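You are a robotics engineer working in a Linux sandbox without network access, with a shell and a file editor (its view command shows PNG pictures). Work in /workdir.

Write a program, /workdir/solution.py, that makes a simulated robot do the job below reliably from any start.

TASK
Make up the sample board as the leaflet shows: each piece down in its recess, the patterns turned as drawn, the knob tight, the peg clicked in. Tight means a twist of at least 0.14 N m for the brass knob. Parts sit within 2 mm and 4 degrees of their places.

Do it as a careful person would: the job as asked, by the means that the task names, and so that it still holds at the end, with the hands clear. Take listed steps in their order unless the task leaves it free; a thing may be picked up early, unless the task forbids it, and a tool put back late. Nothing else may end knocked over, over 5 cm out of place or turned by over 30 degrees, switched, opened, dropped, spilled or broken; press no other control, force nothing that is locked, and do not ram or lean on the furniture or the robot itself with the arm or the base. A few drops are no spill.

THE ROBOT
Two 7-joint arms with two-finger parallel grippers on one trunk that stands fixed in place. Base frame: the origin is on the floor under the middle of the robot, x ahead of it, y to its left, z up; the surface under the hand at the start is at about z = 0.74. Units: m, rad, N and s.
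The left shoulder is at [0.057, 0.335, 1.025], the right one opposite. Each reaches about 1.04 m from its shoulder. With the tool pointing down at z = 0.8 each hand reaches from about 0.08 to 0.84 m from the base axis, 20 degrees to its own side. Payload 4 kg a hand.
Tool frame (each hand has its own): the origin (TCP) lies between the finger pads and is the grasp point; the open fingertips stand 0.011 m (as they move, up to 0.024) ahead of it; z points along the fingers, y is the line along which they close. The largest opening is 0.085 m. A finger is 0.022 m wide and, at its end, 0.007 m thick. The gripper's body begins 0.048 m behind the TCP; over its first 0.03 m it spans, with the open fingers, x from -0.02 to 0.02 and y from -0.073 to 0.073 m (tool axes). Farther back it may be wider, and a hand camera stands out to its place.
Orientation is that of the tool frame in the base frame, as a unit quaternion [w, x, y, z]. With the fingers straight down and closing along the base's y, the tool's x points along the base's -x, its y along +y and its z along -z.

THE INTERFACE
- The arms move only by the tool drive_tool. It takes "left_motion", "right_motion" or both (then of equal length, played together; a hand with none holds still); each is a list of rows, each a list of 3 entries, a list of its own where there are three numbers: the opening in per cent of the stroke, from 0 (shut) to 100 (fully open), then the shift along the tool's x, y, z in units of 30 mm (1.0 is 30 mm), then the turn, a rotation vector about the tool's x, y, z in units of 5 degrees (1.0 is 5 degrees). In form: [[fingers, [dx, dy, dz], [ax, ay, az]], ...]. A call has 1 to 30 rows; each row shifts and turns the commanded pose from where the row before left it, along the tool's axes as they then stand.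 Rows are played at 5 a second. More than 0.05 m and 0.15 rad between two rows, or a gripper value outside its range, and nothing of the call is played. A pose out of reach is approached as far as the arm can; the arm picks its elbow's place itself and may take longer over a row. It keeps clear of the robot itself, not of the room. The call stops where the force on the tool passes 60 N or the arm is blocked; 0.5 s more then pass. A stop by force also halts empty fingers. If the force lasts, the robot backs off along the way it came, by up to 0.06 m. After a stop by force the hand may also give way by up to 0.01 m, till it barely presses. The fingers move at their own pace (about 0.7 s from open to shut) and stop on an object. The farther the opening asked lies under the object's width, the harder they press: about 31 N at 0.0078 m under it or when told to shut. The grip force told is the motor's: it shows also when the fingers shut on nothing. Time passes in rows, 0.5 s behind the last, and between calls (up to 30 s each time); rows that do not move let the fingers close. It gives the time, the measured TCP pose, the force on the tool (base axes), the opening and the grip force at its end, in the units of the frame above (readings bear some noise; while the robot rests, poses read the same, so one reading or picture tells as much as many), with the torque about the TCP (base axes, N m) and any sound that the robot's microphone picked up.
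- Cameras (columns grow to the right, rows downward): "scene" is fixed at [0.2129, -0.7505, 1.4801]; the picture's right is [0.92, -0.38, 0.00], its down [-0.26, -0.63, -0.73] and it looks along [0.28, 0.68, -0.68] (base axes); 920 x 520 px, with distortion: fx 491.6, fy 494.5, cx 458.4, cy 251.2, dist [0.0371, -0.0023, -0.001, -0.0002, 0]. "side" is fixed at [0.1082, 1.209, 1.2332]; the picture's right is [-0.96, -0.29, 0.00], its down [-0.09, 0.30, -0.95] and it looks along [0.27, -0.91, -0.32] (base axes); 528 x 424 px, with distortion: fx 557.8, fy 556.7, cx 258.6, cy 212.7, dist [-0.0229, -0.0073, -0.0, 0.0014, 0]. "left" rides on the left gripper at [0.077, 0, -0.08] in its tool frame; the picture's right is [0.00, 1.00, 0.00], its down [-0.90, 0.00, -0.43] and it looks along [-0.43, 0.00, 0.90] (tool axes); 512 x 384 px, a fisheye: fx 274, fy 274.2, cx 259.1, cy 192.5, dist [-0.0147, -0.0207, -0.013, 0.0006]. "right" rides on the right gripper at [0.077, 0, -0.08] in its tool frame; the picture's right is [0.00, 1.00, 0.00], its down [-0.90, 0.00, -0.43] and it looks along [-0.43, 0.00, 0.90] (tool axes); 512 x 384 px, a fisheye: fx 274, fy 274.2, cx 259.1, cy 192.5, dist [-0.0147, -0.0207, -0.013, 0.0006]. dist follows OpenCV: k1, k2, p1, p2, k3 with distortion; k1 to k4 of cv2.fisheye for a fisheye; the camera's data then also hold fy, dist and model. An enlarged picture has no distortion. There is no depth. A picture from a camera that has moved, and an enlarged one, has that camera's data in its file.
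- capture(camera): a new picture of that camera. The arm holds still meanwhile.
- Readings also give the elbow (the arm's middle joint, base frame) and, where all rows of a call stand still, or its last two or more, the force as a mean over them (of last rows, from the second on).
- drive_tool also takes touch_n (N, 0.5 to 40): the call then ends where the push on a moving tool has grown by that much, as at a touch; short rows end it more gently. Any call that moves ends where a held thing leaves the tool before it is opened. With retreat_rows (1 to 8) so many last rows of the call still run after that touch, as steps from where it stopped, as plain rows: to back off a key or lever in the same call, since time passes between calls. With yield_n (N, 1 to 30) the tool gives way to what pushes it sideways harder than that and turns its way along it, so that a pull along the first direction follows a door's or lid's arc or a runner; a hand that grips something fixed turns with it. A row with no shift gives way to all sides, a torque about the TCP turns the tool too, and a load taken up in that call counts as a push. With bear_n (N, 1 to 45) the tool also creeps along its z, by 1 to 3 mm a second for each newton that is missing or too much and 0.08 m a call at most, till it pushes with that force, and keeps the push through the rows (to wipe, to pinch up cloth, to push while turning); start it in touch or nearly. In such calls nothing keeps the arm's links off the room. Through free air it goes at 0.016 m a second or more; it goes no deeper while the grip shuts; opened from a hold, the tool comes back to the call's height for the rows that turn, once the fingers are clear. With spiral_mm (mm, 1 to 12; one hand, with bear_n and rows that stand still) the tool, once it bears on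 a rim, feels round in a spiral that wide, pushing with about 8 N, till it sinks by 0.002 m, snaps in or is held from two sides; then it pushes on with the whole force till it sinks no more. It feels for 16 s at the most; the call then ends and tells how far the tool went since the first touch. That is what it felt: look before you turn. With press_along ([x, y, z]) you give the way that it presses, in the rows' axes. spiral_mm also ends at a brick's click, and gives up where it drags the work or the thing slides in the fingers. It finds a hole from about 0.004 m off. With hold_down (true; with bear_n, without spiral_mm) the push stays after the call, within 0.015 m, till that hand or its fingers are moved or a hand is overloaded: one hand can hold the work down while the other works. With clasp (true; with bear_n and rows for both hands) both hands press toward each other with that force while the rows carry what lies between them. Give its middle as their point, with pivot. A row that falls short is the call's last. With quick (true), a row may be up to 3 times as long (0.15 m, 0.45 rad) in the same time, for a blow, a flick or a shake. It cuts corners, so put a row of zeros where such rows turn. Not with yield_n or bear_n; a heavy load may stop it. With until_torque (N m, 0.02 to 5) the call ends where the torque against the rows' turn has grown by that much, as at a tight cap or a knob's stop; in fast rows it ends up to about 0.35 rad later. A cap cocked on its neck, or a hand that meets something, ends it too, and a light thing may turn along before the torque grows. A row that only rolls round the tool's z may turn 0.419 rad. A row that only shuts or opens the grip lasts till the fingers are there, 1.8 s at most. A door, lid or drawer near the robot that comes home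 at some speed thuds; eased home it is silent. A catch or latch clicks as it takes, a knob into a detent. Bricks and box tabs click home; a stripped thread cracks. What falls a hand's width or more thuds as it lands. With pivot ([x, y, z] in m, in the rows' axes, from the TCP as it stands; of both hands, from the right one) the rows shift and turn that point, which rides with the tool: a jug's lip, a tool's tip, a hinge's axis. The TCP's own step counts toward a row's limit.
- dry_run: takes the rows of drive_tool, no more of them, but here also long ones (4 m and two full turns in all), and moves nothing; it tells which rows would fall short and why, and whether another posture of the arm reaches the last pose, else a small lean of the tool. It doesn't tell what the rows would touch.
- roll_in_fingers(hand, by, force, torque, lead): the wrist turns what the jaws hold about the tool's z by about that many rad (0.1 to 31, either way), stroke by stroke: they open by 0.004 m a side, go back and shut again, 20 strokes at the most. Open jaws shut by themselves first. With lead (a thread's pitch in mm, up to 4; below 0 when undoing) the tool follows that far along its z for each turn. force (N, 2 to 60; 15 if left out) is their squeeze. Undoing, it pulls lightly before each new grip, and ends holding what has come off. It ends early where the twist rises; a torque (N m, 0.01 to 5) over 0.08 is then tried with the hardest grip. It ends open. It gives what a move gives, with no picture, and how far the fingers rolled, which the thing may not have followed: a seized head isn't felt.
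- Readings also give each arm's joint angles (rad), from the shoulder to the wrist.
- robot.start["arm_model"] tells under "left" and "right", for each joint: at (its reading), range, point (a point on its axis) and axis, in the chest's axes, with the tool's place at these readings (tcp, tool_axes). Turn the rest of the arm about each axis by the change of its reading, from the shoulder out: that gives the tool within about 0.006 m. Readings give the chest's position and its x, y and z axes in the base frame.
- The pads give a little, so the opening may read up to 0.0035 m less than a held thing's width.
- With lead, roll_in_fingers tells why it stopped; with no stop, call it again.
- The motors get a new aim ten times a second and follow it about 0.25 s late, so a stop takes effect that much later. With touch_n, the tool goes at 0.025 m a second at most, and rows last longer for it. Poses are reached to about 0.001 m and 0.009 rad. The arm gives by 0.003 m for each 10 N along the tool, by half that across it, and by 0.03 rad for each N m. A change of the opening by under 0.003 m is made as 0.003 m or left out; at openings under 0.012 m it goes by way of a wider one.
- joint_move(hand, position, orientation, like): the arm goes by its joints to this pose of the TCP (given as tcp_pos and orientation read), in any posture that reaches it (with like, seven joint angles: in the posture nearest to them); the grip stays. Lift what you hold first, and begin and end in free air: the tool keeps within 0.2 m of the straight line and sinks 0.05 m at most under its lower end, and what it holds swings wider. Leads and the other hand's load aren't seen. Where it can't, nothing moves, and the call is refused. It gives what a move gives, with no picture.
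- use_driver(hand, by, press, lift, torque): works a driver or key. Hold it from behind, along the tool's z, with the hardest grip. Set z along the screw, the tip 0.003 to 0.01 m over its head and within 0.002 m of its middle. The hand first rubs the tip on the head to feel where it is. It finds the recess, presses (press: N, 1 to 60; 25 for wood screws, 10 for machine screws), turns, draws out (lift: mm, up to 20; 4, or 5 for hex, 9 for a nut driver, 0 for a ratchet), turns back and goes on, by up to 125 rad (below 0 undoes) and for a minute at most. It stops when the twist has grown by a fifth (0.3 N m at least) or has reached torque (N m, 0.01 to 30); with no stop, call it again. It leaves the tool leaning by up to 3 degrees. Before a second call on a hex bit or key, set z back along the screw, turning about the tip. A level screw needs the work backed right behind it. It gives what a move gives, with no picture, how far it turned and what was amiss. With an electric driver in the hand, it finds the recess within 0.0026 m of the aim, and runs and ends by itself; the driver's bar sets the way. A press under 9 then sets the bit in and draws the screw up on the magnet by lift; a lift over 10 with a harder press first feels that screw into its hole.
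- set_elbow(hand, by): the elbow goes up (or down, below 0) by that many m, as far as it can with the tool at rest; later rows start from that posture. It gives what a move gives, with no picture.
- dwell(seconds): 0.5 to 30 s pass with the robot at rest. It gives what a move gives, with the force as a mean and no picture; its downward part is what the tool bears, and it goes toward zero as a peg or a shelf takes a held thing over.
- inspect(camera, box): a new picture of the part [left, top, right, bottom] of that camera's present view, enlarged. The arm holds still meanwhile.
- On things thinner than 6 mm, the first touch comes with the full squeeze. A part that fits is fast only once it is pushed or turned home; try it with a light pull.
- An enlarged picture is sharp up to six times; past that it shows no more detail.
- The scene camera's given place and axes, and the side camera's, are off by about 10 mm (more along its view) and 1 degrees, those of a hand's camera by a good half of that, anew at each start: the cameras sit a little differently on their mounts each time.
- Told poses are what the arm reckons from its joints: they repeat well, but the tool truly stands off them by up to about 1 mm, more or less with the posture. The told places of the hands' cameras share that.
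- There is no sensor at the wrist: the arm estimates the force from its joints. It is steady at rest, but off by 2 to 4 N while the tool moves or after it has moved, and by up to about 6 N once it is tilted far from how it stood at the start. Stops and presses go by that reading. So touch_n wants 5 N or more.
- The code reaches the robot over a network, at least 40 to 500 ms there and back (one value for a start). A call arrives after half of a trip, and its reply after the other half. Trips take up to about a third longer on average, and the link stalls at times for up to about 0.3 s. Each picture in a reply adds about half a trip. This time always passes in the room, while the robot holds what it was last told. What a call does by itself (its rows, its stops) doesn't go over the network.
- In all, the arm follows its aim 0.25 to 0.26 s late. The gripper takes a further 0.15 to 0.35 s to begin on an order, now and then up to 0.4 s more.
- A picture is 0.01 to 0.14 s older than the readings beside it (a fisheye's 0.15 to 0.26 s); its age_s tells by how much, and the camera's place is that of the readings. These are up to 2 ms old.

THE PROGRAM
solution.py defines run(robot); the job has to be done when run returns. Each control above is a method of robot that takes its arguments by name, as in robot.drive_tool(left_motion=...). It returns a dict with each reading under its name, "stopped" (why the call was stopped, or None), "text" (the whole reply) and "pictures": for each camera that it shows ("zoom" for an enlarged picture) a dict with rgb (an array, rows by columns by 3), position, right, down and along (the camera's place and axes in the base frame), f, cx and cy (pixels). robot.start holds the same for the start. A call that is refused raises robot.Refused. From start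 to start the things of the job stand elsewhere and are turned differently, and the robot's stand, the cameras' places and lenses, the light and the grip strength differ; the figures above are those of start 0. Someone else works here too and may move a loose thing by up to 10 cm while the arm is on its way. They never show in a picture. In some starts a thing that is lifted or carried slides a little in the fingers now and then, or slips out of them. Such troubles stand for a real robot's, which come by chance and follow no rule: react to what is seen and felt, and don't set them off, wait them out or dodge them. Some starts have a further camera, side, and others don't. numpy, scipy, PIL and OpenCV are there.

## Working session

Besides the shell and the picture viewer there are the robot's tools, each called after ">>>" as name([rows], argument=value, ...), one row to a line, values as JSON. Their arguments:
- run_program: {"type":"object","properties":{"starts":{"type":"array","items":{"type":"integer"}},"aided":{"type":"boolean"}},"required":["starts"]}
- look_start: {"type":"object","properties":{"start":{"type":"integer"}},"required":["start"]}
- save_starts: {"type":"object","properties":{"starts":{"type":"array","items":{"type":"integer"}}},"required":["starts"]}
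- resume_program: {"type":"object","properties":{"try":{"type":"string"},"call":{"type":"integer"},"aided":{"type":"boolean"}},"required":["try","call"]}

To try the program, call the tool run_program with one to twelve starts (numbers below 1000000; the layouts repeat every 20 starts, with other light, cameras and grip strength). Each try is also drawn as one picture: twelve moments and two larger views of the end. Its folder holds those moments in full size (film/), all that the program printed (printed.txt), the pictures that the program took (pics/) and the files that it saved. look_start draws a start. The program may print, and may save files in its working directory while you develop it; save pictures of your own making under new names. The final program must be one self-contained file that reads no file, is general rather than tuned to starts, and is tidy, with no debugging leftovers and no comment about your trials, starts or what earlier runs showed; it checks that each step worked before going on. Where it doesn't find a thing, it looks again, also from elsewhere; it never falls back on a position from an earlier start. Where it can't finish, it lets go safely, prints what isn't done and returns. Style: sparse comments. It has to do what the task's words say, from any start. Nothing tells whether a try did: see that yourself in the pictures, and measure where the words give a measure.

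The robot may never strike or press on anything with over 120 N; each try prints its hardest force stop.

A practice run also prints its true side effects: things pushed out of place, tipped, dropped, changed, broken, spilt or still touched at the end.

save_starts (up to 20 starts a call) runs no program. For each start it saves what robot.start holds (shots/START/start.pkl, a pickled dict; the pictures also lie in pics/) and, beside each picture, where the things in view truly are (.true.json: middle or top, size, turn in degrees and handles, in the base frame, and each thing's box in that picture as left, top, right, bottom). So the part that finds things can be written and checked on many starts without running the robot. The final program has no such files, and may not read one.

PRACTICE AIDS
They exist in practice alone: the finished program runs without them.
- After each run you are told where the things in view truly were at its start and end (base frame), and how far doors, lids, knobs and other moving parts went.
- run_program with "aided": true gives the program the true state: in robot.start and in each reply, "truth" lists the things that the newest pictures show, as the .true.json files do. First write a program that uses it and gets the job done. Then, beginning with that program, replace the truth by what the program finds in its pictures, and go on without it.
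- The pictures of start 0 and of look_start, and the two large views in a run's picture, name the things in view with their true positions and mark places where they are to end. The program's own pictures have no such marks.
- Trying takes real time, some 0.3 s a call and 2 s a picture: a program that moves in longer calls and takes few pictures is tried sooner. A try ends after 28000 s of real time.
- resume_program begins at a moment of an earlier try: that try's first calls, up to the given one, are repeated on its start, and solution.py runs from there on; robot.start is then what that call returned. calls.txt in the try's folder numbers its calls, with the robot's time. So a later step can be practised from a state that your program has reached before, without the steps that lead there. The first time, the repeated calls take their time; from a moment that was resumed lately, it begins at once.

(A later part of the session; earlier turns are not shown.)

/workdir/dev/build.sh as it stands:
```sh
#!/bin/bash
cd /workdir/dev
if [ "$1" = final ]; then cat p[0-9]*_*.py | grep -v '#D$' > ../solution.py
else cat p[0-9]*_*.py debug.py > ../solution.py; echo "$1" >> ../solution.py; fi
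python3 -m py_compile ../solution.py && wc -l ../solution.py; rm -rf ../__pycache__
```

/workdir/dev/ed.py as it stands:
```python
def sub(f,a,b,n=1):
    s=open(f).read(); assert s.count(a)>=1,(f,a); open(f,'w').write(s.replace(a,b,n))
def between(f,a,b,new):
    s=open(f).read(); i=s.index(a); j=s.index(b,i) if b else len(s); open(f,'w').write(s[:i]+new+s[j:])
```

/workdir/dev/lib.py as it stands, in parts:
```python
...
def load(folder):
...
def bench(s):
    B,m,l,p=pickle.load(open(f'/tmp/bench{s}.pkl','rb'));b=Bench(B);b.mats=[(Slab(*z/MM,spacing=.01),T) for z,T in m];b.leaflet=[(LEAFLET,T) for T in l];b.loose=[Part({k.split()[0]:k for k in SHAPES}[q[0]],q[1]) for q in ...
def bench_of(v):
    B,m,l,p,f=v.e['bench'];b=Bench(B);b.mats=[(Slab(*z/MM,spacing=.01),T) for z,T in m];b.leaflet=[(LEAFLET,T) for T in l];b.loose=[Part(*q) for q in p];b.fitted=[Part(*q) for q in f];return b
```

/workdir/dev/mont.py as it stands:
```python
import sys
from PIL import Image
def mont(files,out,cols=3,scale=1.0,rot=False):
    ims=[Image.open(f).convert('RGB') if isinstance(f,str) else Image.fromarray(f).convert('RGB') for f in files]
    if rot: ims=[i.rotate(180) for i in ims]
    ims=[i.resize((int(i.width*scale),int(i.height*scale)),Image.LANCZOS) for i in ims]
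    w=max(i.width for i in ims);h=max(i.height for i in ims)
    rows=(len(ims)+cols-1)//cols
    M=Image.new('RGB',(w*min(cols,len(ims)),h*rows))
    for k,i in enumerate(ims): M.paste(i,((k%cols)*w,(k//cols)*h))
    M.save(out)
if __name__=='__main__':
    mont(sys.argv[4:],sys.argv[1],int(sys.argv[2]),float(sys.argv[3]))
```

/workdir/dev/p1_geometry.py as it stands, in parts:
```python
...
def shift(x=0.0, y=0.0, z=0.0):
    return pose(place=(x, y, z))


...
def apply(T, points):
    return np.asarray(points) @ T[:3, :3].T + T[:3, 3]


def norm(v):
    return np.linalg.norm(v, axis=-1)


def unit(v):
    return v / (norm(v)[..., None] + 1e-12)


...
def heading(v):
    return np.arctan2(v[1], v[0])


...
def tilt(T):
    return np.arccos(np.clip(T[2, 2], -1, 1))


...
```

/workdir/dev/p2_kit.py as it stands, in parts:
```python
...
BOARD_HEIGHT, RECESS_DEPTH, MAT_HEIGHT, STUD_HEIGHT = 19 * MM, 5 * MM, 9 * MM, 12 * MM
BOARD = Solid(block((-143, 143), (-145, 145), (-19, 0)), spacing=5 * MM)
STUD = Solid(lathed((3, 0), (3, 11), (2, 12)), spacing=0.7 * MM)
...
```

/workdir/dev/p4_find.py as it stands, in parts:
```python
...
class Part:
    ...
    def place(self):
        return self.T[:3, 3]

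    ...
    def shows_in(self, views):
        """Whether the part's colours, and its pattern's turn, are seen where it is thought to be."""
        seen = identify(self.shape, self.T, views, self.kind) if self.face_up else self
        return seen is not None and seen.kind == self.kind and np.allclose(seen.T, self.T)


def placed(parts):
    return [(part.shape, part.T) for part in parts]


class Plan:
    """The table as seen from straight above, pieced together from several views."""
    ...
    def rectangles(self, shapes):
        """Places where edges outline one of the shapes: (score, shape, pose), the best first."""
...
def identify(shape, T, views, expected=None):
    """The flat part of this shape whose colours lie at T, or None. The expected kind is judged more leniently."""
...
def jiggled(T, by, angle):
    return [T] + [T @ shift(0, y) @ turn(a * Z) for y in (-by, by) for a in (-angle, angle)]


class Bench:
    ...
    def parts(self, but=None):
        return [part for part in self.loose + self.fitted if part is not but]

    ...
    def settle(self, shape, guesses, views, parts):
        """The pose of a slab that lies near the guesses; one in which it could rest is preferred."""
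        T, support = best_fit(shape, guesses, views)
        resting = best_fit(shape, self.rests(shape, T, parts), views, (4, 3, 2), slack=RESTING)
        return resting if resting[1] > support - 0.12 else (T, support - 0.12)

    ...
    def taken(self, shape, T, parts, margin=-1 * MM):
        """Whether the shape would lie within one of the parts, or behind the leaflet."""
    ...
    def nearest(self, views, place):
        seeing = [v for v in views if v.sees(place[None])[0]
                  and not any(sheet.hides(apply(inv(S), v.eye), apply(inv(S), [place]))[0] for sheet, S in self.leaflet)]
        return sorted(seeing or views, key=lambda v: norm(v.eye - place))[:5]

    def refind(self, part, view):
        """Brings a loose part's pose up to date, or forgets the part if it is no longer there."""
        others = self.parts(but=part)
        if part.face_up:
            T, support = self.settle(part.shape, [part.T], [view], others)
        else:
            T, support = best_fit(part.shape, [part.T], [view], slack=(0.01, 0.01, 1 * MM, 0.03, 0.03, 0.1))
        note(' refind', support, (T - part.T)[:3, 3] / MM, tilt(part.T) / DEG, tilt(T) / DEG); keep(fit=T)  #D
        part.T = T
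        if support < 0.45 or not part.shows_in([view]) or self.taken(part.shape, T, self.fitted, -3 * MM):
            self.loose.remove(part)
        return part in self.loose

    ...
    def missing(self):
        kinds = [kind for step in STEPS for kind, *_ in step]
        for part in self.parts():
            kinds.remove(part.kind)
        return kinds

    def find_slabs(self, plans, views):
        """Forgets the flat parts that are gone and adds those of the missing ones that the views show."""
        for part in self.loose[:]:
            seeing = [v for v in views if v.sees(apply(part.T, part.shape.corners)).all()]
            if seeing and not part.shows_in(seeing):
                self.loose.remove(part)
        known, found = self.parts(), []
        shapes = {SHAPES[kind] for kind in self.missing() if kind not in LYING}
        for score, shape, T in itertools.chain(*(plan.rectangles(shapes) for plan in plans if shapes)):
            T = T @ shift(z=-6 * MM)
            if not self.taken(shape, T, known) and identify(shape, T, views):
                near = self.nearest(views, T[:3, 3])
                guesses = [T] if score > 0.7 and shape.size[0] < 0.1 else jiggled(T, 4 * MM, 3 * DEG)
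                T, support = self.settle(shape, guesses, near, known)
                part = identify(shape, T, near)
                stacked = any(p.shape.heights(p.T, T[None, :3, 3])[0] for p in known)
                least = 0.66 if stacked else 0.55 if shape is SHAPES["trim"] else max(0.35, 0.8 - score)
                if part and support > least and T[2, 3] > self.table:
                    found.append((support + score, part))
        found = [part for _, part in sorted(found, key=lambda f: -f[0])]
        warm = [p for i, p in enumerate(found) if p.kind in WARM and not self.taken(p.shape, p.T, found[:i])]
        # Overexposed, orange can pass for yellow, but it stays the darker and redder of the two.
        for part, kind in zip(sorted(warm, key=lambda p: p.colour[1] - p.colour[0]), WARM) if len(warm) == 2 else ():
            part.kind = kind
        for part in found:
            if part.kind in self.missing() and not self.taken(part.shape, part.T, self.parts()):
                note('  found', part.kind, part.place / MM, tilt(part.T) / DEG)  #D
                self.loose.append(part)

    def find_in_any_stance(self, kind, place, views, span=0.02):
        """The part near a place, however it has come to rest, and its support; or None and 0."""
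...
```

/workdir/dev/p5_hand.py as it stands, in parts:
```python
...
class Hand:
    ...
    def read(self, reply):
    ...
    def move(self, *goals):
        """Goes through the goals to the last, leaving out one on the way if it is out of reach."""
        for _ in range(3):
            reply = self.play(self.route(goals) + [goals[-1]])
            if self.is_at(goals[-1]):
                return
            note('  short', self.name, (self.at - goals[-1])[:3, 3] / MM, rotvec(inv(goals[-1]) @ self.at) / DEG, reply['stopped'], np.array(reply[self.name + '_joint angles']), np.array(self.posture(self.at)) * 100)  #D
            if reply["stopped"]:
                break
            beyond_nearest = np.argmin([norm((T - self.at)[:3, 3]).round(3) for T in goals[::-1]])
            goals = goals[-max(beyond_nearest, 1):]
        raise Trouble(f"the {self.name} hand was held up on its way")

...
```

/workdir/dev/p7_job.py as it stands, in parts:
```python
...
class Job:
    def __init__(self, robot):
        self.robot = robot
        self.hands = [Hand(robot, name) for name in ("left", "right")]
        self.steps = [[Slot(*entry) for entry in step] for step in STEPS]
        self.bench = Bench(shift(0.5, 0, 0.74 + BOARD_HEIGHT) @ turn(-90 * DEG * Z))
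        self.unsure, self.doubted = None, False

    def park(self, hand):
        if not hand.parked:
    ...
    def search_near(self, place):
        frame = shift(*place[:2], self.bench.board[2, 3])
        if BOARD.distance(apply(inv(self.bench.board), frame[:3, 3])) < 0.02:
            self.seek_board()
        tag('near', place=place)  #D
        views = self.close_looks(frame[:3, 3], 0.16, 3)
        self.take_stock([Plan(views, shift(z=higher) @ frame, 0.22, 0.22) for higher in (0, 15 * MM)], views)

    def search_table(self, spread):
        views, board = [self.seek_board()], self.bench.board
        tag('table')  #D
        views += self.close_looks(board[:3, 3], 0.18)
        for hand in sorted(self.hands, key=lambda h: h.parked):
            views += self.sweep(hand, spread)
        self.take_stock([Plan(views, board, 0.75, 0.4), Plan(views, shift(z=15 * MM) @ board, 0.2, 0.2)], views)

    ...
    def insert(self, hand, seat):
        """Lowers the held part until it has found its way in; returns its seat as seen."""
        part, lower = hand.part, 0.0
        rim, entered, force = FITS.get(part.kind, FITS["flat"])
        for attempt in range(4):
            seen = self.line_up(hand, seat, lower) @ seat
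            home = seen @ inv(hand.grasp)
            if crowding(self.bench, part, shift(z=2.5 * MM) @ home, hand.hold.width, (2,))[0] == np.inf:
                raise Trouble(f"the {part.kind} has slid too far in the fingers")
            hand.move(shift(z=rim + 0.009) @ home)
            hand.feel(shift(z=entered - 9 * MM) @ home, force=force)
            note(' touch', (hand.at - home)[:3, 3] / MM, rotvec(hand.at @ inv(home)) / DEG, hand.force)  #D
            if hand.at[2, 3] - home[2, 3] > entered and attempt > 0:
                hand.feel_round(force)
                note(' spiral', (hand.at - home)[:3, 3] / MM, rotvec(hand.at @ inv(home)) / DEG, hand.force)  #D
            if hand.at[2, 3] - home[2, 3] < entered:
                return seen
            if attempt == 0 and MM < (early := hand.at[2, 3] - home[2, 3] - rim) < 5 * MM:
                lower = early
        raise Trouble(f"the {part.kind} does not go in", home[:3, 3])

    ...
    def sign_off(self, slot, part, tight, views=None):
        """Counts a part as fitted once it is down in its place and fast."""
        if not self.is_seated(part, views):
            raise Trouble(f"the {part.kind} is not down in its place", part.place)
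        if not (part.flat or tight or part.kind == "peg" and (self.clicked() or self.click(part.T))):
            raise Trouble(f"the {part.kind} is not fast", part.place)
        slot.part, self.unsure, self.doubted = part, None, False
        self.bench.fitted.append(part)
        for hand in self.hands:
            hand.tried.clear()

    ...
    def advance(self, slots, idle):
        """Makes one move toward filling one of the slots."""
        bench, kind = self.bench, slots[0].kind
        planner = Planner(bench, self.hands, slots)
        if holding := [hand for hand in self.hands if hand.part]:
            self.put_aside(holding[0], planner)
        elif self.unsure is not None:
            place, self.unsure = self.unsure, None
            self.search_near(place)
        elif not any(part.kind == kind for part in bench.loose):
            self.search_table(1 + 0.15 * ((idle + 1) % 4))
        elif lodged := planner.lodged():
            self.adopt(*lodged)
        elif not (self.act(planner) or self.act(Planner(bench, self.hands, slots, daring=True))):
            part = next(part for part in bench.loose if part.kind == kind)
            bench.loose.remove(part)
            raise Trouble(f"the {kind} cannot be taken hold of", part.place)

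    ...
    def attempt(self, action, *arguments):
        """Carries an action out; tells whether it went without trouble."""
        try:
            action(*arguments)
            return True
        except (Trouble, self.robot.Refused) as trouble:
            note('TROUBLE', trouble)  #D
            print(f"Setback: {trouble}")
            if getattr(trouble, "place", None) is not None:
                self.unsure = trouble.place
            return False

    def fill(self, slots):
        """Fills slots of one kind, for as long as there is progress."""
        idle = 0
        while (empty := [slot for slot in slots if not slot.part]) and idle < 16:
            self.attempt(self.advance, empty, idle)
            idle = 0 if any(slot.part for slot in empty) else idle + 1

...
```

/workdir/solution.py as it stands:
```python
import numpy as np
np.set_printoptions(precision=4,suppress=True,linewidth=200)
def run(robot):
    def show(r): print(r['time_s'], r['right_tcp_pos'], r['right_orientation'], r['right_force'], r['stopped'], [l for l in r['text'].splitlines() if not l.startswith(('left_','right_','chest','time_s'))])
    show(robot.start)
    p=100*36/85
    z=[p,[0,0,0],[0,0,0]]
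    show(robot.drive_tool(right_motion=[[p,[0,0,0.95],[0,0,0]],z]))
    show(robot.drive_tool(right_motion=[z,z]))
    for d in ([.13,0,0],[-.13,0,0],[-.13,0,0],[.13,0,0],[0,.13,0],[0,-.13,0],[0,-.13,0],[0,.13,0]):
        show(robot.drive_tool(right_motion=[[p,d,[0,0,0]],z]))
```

View /tmp/a.png

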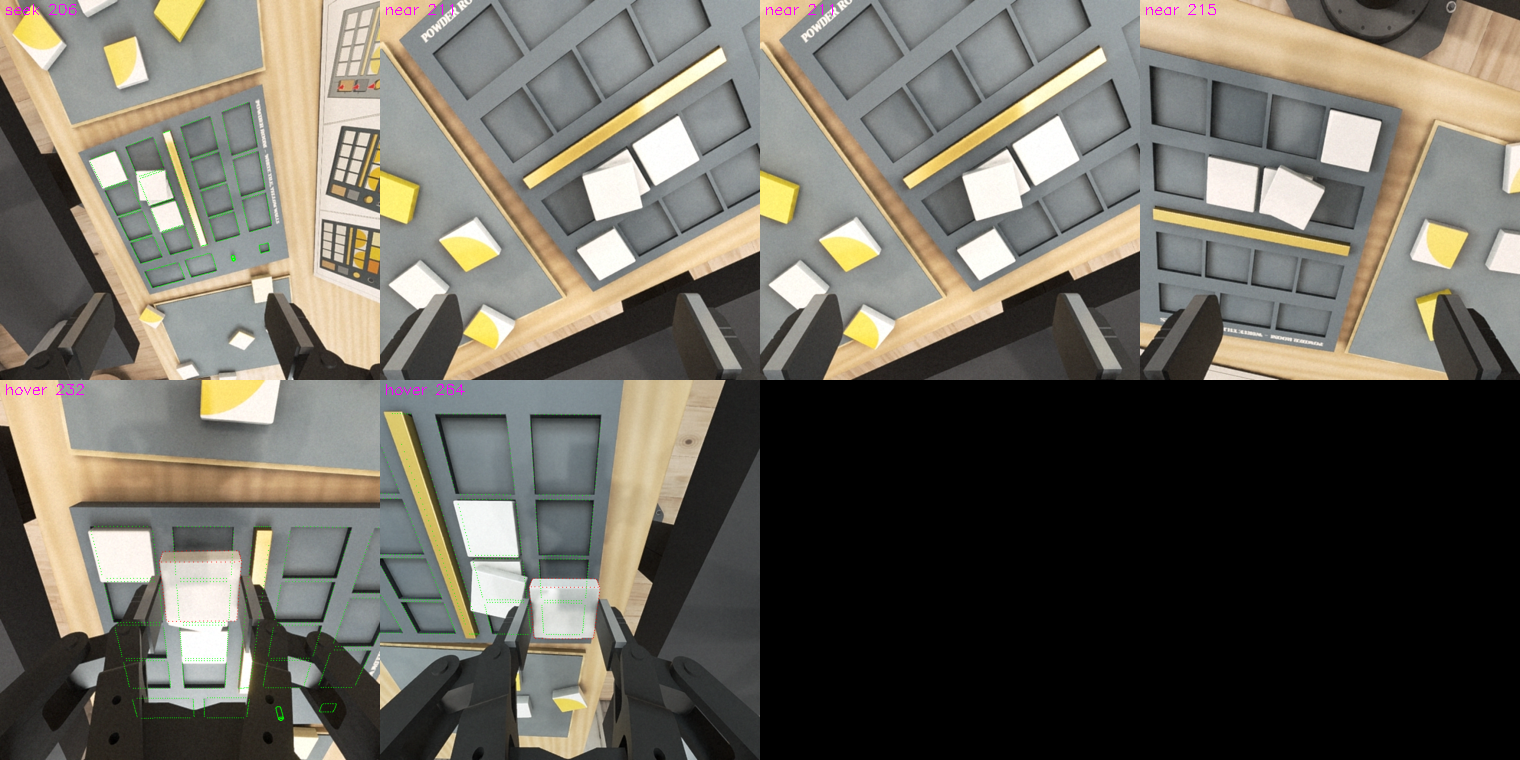

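```bash
cd /workdir/dev && export OMP_NUM_THREADS=1 OPENBLAS_NUM_THREADS=1 && cat > t54.py <<'E'
exec(open('lib.py').read())
V,_=load('../runs/018_start50')
N=[v for v in V if v.e['tag']=='near']
print([round(v.e['time']) for v in N])
for i in (0,3,6):
    views=N[i:i+3];b=bench_of(views[0]);b.loose=[p for p in b.loose if not(p.place[2]>.766 and p.place[1]>.1)]
    frame=shift(*views[0].e['place'][:2],b.board[2,3]);known=b.parts()
    print('---',frame[:3,3],b.missing())
    for h in (0,15*MM,19*MM):
        plan=Plan(views,shift(z=h)@frame,.22,.22)
        for score,shape,T in plan.rectangles({TILE}):
            T=T@shift(z=-6*MM)
            if norm(T[:2,3]-(.37,-.035))<.05:
                near=b.nearest(views,T[:3,3]);F,s=b.settle(shape,jiggled(T,4*MM,3*DEG),near,known)
                print(h,round(score,2),T[:3,3]/MM,round(heading(T[:3,0])/DEG),b.taken(shape,T,known),bool(identify(shape,T,views)),'->',F[:3,3]/MM,round(heading(F[:3,0])/DEG),round(tilt(F)/DEG),round(s,2),len(near))
    p,s=b.find_in_any_stance('white tile',np.array([.37,-.03,.76]),views,.024)
    print('any',p and (p.place/MM,tilt(p.T)/DEG),s)
E
python3 t54.py
```

```text
[208, 211, 215, 389, 393, 395, 542, 545, 548]
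--- [ 0.37 -0.    0.76] ['white tile']
0 0.57 [370.55  -1.03 753.  ] 3 False False -> [369.36  -2.83 759.54] 3 0 0.4 3
0 0.53 [372.46 -47.18 753.  ] 162 True True -> [369.45 -43.99 771.71] 167 0 0.78 3
0.015 0.71 [370.78 -46.98 768.  ] 78 True True -> [369.45 -43.99 771.71] 77 0 0.78 3
0.015 0.42 [372.2   -3.94 768.  ] 93 False False -> [369.36  -2.83 759.53] 93 0 0.4 3
0.019 0.72 [368.92 -45.47 772.  ] 75 False True -> [369.45 -43.99 771.71] 77 0 0.78 3
0.019 0.37 [373.71  -4.02 772.  ] 0 False False -> [369.35  -2.82 759.54] 3 0 0.4 3
any (array([369.46, -44.13, 771.36]), np.float64(0.7947147785005703)) 0.7499038765161387
--- [ 0.36 -0.1   0.76] ['white tile']
0 0.49 [369.59   9.63 753.  ] 93 False False -> [370.43  13.73 764.04] 93 10 0.26 3
0 0.48 [375.78 -33.51 753.  ] 84 True True -> [378.05 -40.31 772.03] 86 0 0.73 3
0.015 0.62 [378.07 -40.34 768.  ] 177 True True -> [378.05 -40.31 772.04] 176 0 0.73 3
0.015 0.41 [372.83   5.3  768.  ] 3 False False -> [371.01   5.07 764.89] 3 0 0.28 3
0.019 0.58 [376.49 -41.12 772.  ] 84 False True -> [378.05 -40.32 772.04] 86 0 0.73 3
0.019 0.43 [375.05  -0.1  772.  ] 102 False False -> [370.31  -1.35 761.84] 93 7 0.3 3
any (array([377.94, -40.32, 771.53]), np.float64(1.080006850809303)) 0.6862176002099462
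--- [0.37 0.2  0.76] ['white tile']
0 0.46 [367.48  10.57 753.  ] 3 False False -> [365.66  14.87 763.37] 3 10 0.47 3
any None 0.0
```

```bash
cd /workdir/dev && export OMP_NUM_THREADS=1 OPENBLAS_NUM_THREADS=1 && python3 - <<'E'
from ed import *
sub('p4_find.py','''

def placed(parts):''','''
    def echoes(self, other, views):
        """Whether the two parts would look the same in all the views."""
        rays = [[unit(apply(part.T, part.shape.corners) - view.eye) for part in (self, other)] for view in views]
        return all(norm(a[:, None] - b).min(1).max() < 0.012 for a, b in rays)


def placed(parts):''')
sub('p4_find.py','''                if part and support > least and T[2, 3] > self.table:
''','''                if part and support > least and T[2, 3] > self.table and not any(part.echoes(p, near) for p in known):
''')
sub('p4_find.py','least = 0.66 if stacked','least = 0.6 if stacked')
sub('p4_find.py','''        part.T = T
        if support < 0.45 or not part.shows_in([view]) or self.taken(part.shape, T, self.fitted, -3 * MM):''',
'''        part.T, doubles = T, self.fitted + [other for other in others if other.kind == part.kind]
        if support < 0.45 or not part.shows_in([view]) or self.taken(part.shape, T, doubles, -3 * MM):''')
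sub('p7_job.py','for higher in (0, 15 * MM)]','for higher in (0, STACKED)]')
sub('p7_job.py','shift(z=15 * MM) @ board, 0.2, 0.2)','shift(z=STACKED) @ board, 0.2, 0.2)')
sub('p2_kit.py','BOARD = Solid','# About this far over the board lies the top of a part that has come down on it or on another part.\nSTACKED = 17 * MM\nBOARD = Solid')
sub('p5_hand.py','hand was held up on its way")','hand was held up on its way", self.at[:3, 3])')
sub('p7_job.py','has slid too far in the fingers")','has slid too far in the fingers", home[:3, 3])')
sub('p7_job.py','self.unsure, self.doubted = None, False\n\n    def park','self.unsure, self.doubted, self.setbacks = None, False, 0\n\n    def park')
sub('p7_job.py','slot.part, self.unsure, self.doubted = part, None, False','slot.part, self.unsure, self.doubted, self.setbacks = part, None, False, 0')
sub('p7_job.py','''        elif self.unsure is not None:
            place, self.unsure = self.unsure, None
            self.search_near(place)
''','''        elif self.setbacks > 3:
            self.setbacks, bench.loose = 0, [part for part in bench.loose if not part.flat and part.kind != kind]
            self.search_table(1)
        elif self.unsure is not None:
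            place, self.unsure = self.unsure, None
            self.search_near(place)
            if bench.missing():
                self.search_table(1)
''')
sub('p7_job.py','''            print(f"Setback: {trouble}")
            if getattr''','''            print(f"Setback: {trouble}")
            self.setbacks += 1
            if getattr''')
sub('p7_job.py','idle < 16','idle < 30')
E
cat > t55.py <<'E'
exec(open('lib.py').read())
for d in sorted(glob.glob('../runs/0[12][0-9]_*'))[int(sys.argv[1])::2]:
    try: V,_=load(d)
    except Exception: continue
    I=[i for i,v in enumerate(V) if v.e.get('tag')=='near' and (i==0 or V[i-1].e.get('tag')!='near')]
    for i in I:
        views=[v for v in V[i:i+3] if v.e['tag']=='near']
        if 'place' not in views[0].e: continue
        b=bench_of(views[0]);old=b.loose[:]
        frame=shift(*views[0].e['place'][:2],b.board[2,3]);t=time.time();m=b.missing()
        b.find_slabs([Plan(views,shift(z=h)@frame,.22,.22) for h in (0,STACKED)],views)
        nxt=bench_of(V[min(i+3,len(V)-1)])
        f=lambda ps:[(p.kind[:3],*(p.place/MM).round().astype(int).tolist()) for p in ps]
        new=[p for p in b.loose if p not in old];was=[p for p in nxt.loose if not any(norm(p.place-q.place)<1e-6 for q in old)]
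        same=len(new)==len(was) and all(norm(p.place-q.place)<.003 for p,q in zip(new,was))
        print(d[-11:],round(views[0].e['time']),m,f(new),'' if same else 'WAS %s'%f(was),b.missing(),'%.0fs'%(time.time()-t),flush=True)
E
(python3 t55.py 0 > /tmp/o0 & python3 t55.py 1 > /tmp/o1; wait; sort /tmp/o0 /tmp/o1)
```

```text
/010_start4 126 ['trim'] [('tri', 643, 354, 755)]  [] 1s
/010_start4 552 ['knob'] []  ['knob'] 0s
/010_start4 912 ['peg'] []  ['peg'] 0s
/010_start7 129 ['trim'] [('tri', 643, 252, 754)] WAS [] [] 1s
/010_start7 199 ['trim'] [('tri', 643, 252, 755)] WAS [] [] 1s
/010_start7 267 ['trim'] [('tri', 643, 252, 755)] WAS [] [] 2s
/010_start7 337 ['trim'] [('tri', 643, 252, 755)] WAS [] [] 1s
/010_start7 405 ['trim'] [('tri', 643, 252, 755)] WAS [] [] 1s
/010_start7 474 ['trim'] [('tri', 643, 253, 754)]  [] 2s
/015_start2 166 ['patterned tile'] []  ['patterned tile'] 1s
/015_start2 216 ['patterned tile'] [('pat', 455, 263, 756)]  [] 1s
/015_start2 270 ['white tile'] []  ['white tile'] 1s
/015_start2 347 ['cream sample'] [('cre', 488, -165, 756)]  [] 1s
/015_start2 416 ['orange sample'] []  ['orange sample'] 2s
/015_start2 515 ['marble sample'] [] WAS [('mar', 503, -270, 769)] ['marble sample'] 1s
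/015_start2 537 ['marble sample'] [] WAS [('mar', 341, -386, 769)] ['marble sample'] 1s
/015_start2 562 ['marble sample'] [] WAS [('mar', 421, -220, 770)] ['marble sample'] 1s
/015_start2 590 ['white tile', 'marble sample'] [('whi', 419, -221, 756)] WAS [('whi', 419, -221, 756), ('mar', 342, -381, 769)] ['marble sample'] 2s
/015_start7 175 ['patterned tile'] []  ['patterned tile'] 1s
/015_start7 247 ['patterned tile'] [('pat', 486, -414, 755)]  [] 1s
/015_start7 277 ['white tile', 'white tile', 'patterned tile'] [('pat', 547, -390, 755), ('whi', 429, -481, 755), ('whi', 510, -304, 755)]  [] 1s
/015_start7 317 ['cream sample'] [('cre', 680, -403, 754)]  [] 1s
/015_start7 392 ['orange sample'] []  ['orange sample'] 1s
/015_start7 495 ['marble sample'] []  ['marble sample'] 1s
/015_start7 613 ['white tile'] [] WAS [('whi', 505, -313, 767)] ['white tile'] 1s
/015_start7 630 ['white tile'] []  ['white tile'] 1s
012_start23 161 ['trim'] [('tri', 573, -32, 760)]  [] 2s
012_start23 293 ['white tile'] [('whi', 477, -347, 756)]  [] 1s
012_start28 194 ['white tile'] [('whi', 295, 183, 754)]  [] 1s
012_start28 401 ['orange sample'] [('ora', 436, 424, 755)]  [] 1s
012_start28 485 ['patterned tile'] [('pat', 353, 218, 756)]  [] 1s
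012_start31 142 ['trim'] [('tri', 563, -33, 760)] WAS [] [] 2s
012_start31 157 ['trim'] [('tri', 563, -32, 760)] WAS [] [] 2s
012_start31 172 ['trim'] [('tri', 563, -33, 760)] WAS [] [] 2s
012_start31 186 ['trim'] [('tri', 563, -33, 760)] WAS [] [] 2s
012_start31 199 ['trim'] [('tri', 563, -33, 760)] WAS [] [] 2s
012_start31 214 ['trim'] [('tri', 563, -32, 760)] WAS [] [] 2s
012_start31 229 ['trim'] [('tri', 562, -33, 760)] WAS [] [] 2s
012_start31 243 ['trim'] [('tri', 563, -33, 760)]  [] 2s
012_start33 192 ['white tile'] [('whi', 447, -192, 755)]  [] 2s
012_start33 260 ['white tile'] [('whi', 371, 40, 765)]  [] 1s
012_start33 565 ['patterned tile'] [('pat', 345, -204, 756)]  [] 1s
012_start33 626 ['patterned tile'] [('pat', 532, -198, 756)]  [] 1s
012_start36 172 ['white tile'] [('whi', 514, 206, 762)]  [] 1s
012_start36 195 ['white tile'] [('whi', 552, 466, 755)]  [] 1s
012_start36 515 ['trim'] [('tri', 614, 80, 760)]  [] 2s
012_start36 558 ['trim'] [('tri', 614, 80, 760)] WAS [] [] 2s
012_start36 574 ['trim'] [('tri', 615, 79, 761)]  [] 1s
012_start36 595 ['trim'] [('tri', 614, 80, 760)] WAS [] [] 1s
012_start36 609 ['trim'] [('tri', 615, 79, 760)] WAS [] [] 2s
012_start36 624 ['trim'] [('tri', 614, 80, 760)] WAS [] [] 1s
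012_start36 639 ['trim'] [('tri', 615, 79, 760)] WAS [] [] 2s
012_start36 655 ['trim'] [('tri', 614, 80, 760)] WAS [] [] 1s
012_start39 588 ['patterned tile'] [('pat', 708, -348, 756)]  [] 1s
013_start23 259 ['white tile'] [('whi', 418, 207, 752)]  [] 1s
013_start23 490 ['patterned tile'] [('pat', 579, -254, 755)]  [] 1s
013_start23 536 ['marble sample'] [('mar', 723, -428, 756)]  [] 1s
013_start28 257 ['white tile'] [('whi', 320, 388, 754)]  [] 1s
013_start28 398 ['patterned tile'] [('pat', 308, -352, 756)]  [] 1s
013_start31 350 ['orange sample'] [('ora', 679, 467, 745)]  [] 1s
013_start33 362 ['yellow sample'] [('yel', 603, 63, 766)]  [] 1s
013_start33 401 ['orange sample'] [('ora', 482, 410, 756)]  [] 1s
013_start33 493 ['patterned tile'] []  ['patterned tile'] 2s
013_start36 158 ['white tile'] [('whi', 593, 496, 756)]  [] 1s
013_start36 300 ['white tile'] [('whi', 658, -122, 756)]  [] 1s
013_start36 517 ['patterned tile'] [('pat', 655, -3, 764)]  [] 2s
013_start36 611 ['wood sample'] [('woo', 520, -389, 756)]  [] 1s
013_start36 638 ['wood sample'] [('woo', 516, -161, 756)]  [] 3s
013_start36 664 ['wood sample'] [('woo', 514, -50, 764)]  [] 3s
013_start36 956 ['peg'] []  ['peg'] 0s
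013_start39 510 ['patterned tile'] [('pat', 666, -177, 761)]  [] 1s
013_start39 561 ['marble sample'] [('mar', 589, -188, 757)]  [] 1s
013_start39 589 ['marble sample'] [('mar', 564, -129, 767)]  [] 1s
013_start39 888 ['peg'] []  ['peg'] 0s
013_start39 919 ['peg'] []  ['peg'] 0s
016_start33 458 ['patterned tile'] [('pat', 345, -198, 756)]  [] 1s
016_start41 322 ['cream sample'] [('cre', 631, -398, 755)]  [] 1s
016_start41 338 ['cream sample'] [('cre', 631, -398, 754)]  [] 1s
016_start41 354 ['cream sample'] [('cre', 631, -398, 755)]  [] 1s
016_start41 380 ['cream sample'] [('cre', 631, -398, 755)]  [] 1s
016_start41 483 ['patterned tile'] [('pat', 443, 267, 755)]  [] 1s
016_start45 1094 ['peg'] []  ['peg'] 0s
016_start45 1212 ['orange sample'] [('ora', 591, -97, 760)] WAS [] [] 2s
016_start45 1231 ['orange sample'] [('ora', 591, -97, 760)] WAS [] [] 2s
016_start45 1253 ['orange sample'] [('ora', 591, -97, 760)]  [] 2s
016_start45 277 ['white tile'] [('whi', 380, -524, 753)]  [] 1s
016_start45 532 ['patterned tile', 'patterned tile'] [('pat', 456, 178, 756)]  ['patterned tile'] 1s
016_start45 712 ['patterned tile'] [('pat', 443, -386, 756)]  [] 1s
016_start45 784 ['marble sample'] [('mar', 581, -316, 756)]  [] 1s
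016_start49 343 ['yellow sample'] [('yel', 716, 187, 746)]  [] 1s
016_start50 179 ['white tile'] [('whi', 347, 13, 768)]  [] 1s
016_start50 244 ['white tile'] [('whi', 381, -54, 772)] WAS [] [] 1s
016_start50 574 ['patterned tile'] [('pat', 447, -435, 755)]  [] 1s
016_start50 594 ['patterned tile'] [('pat', 447, -436, 756)]  [] 1s
016_start50 643 ['patterned tile'] [('pat', 465, -94, 764)]  [] 1s
016_start52 183 ['white tile'] [('whi', 419, 30, 760)] WAS [] [] 1s
016_start52 490 ['marble sample'] [('mar', 492, -402, 756)]  [] 1s
016_start54 215 ['white tile'] [('whi', 466, -343, 754)]  [] 1s
016_start54 379 ['white tile'] [('whi', 437, 417, 755)]  [] 1s
016_start54 495 ['orange sample'] [('ora', 586, 325, 777)]  [] 1s
016_start54 678 ['knob'] []  ['knob'] 0s
018_start18 179 ['white tile'] [('whi', 534, 204, 754)]  [] 1s
018_start18 292 ['white tile'] [('whi', 378, -6, 761)] WAS [] [] 1s
018_start18 353 ['white tile'] [('whi', 321, 133, 756)]  [] 1s
018_start18 667 ['patterned tile'] [('pat', 400, -313, 756)]  [] 1s
018_start50 208 ['white tile'] [('whi', 369, -44, 772)] WAS [('whi', 368, 189, 767)] [] 1s
018_start50 389 ['white tile'] [('whi', 350, -150, 768)]  [] 1s
018_start50 542 ['white tile'] []  ['white tile'] 1s
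```

```bash
cd /workdir/dev && ./build.sh "" && df -h /workdir | tail -1 && du -sh ../runs
```

```text
1797 ../solution.py
/dev/vda        252G  3.9G   78G   5% /
2.2G	../runs
```

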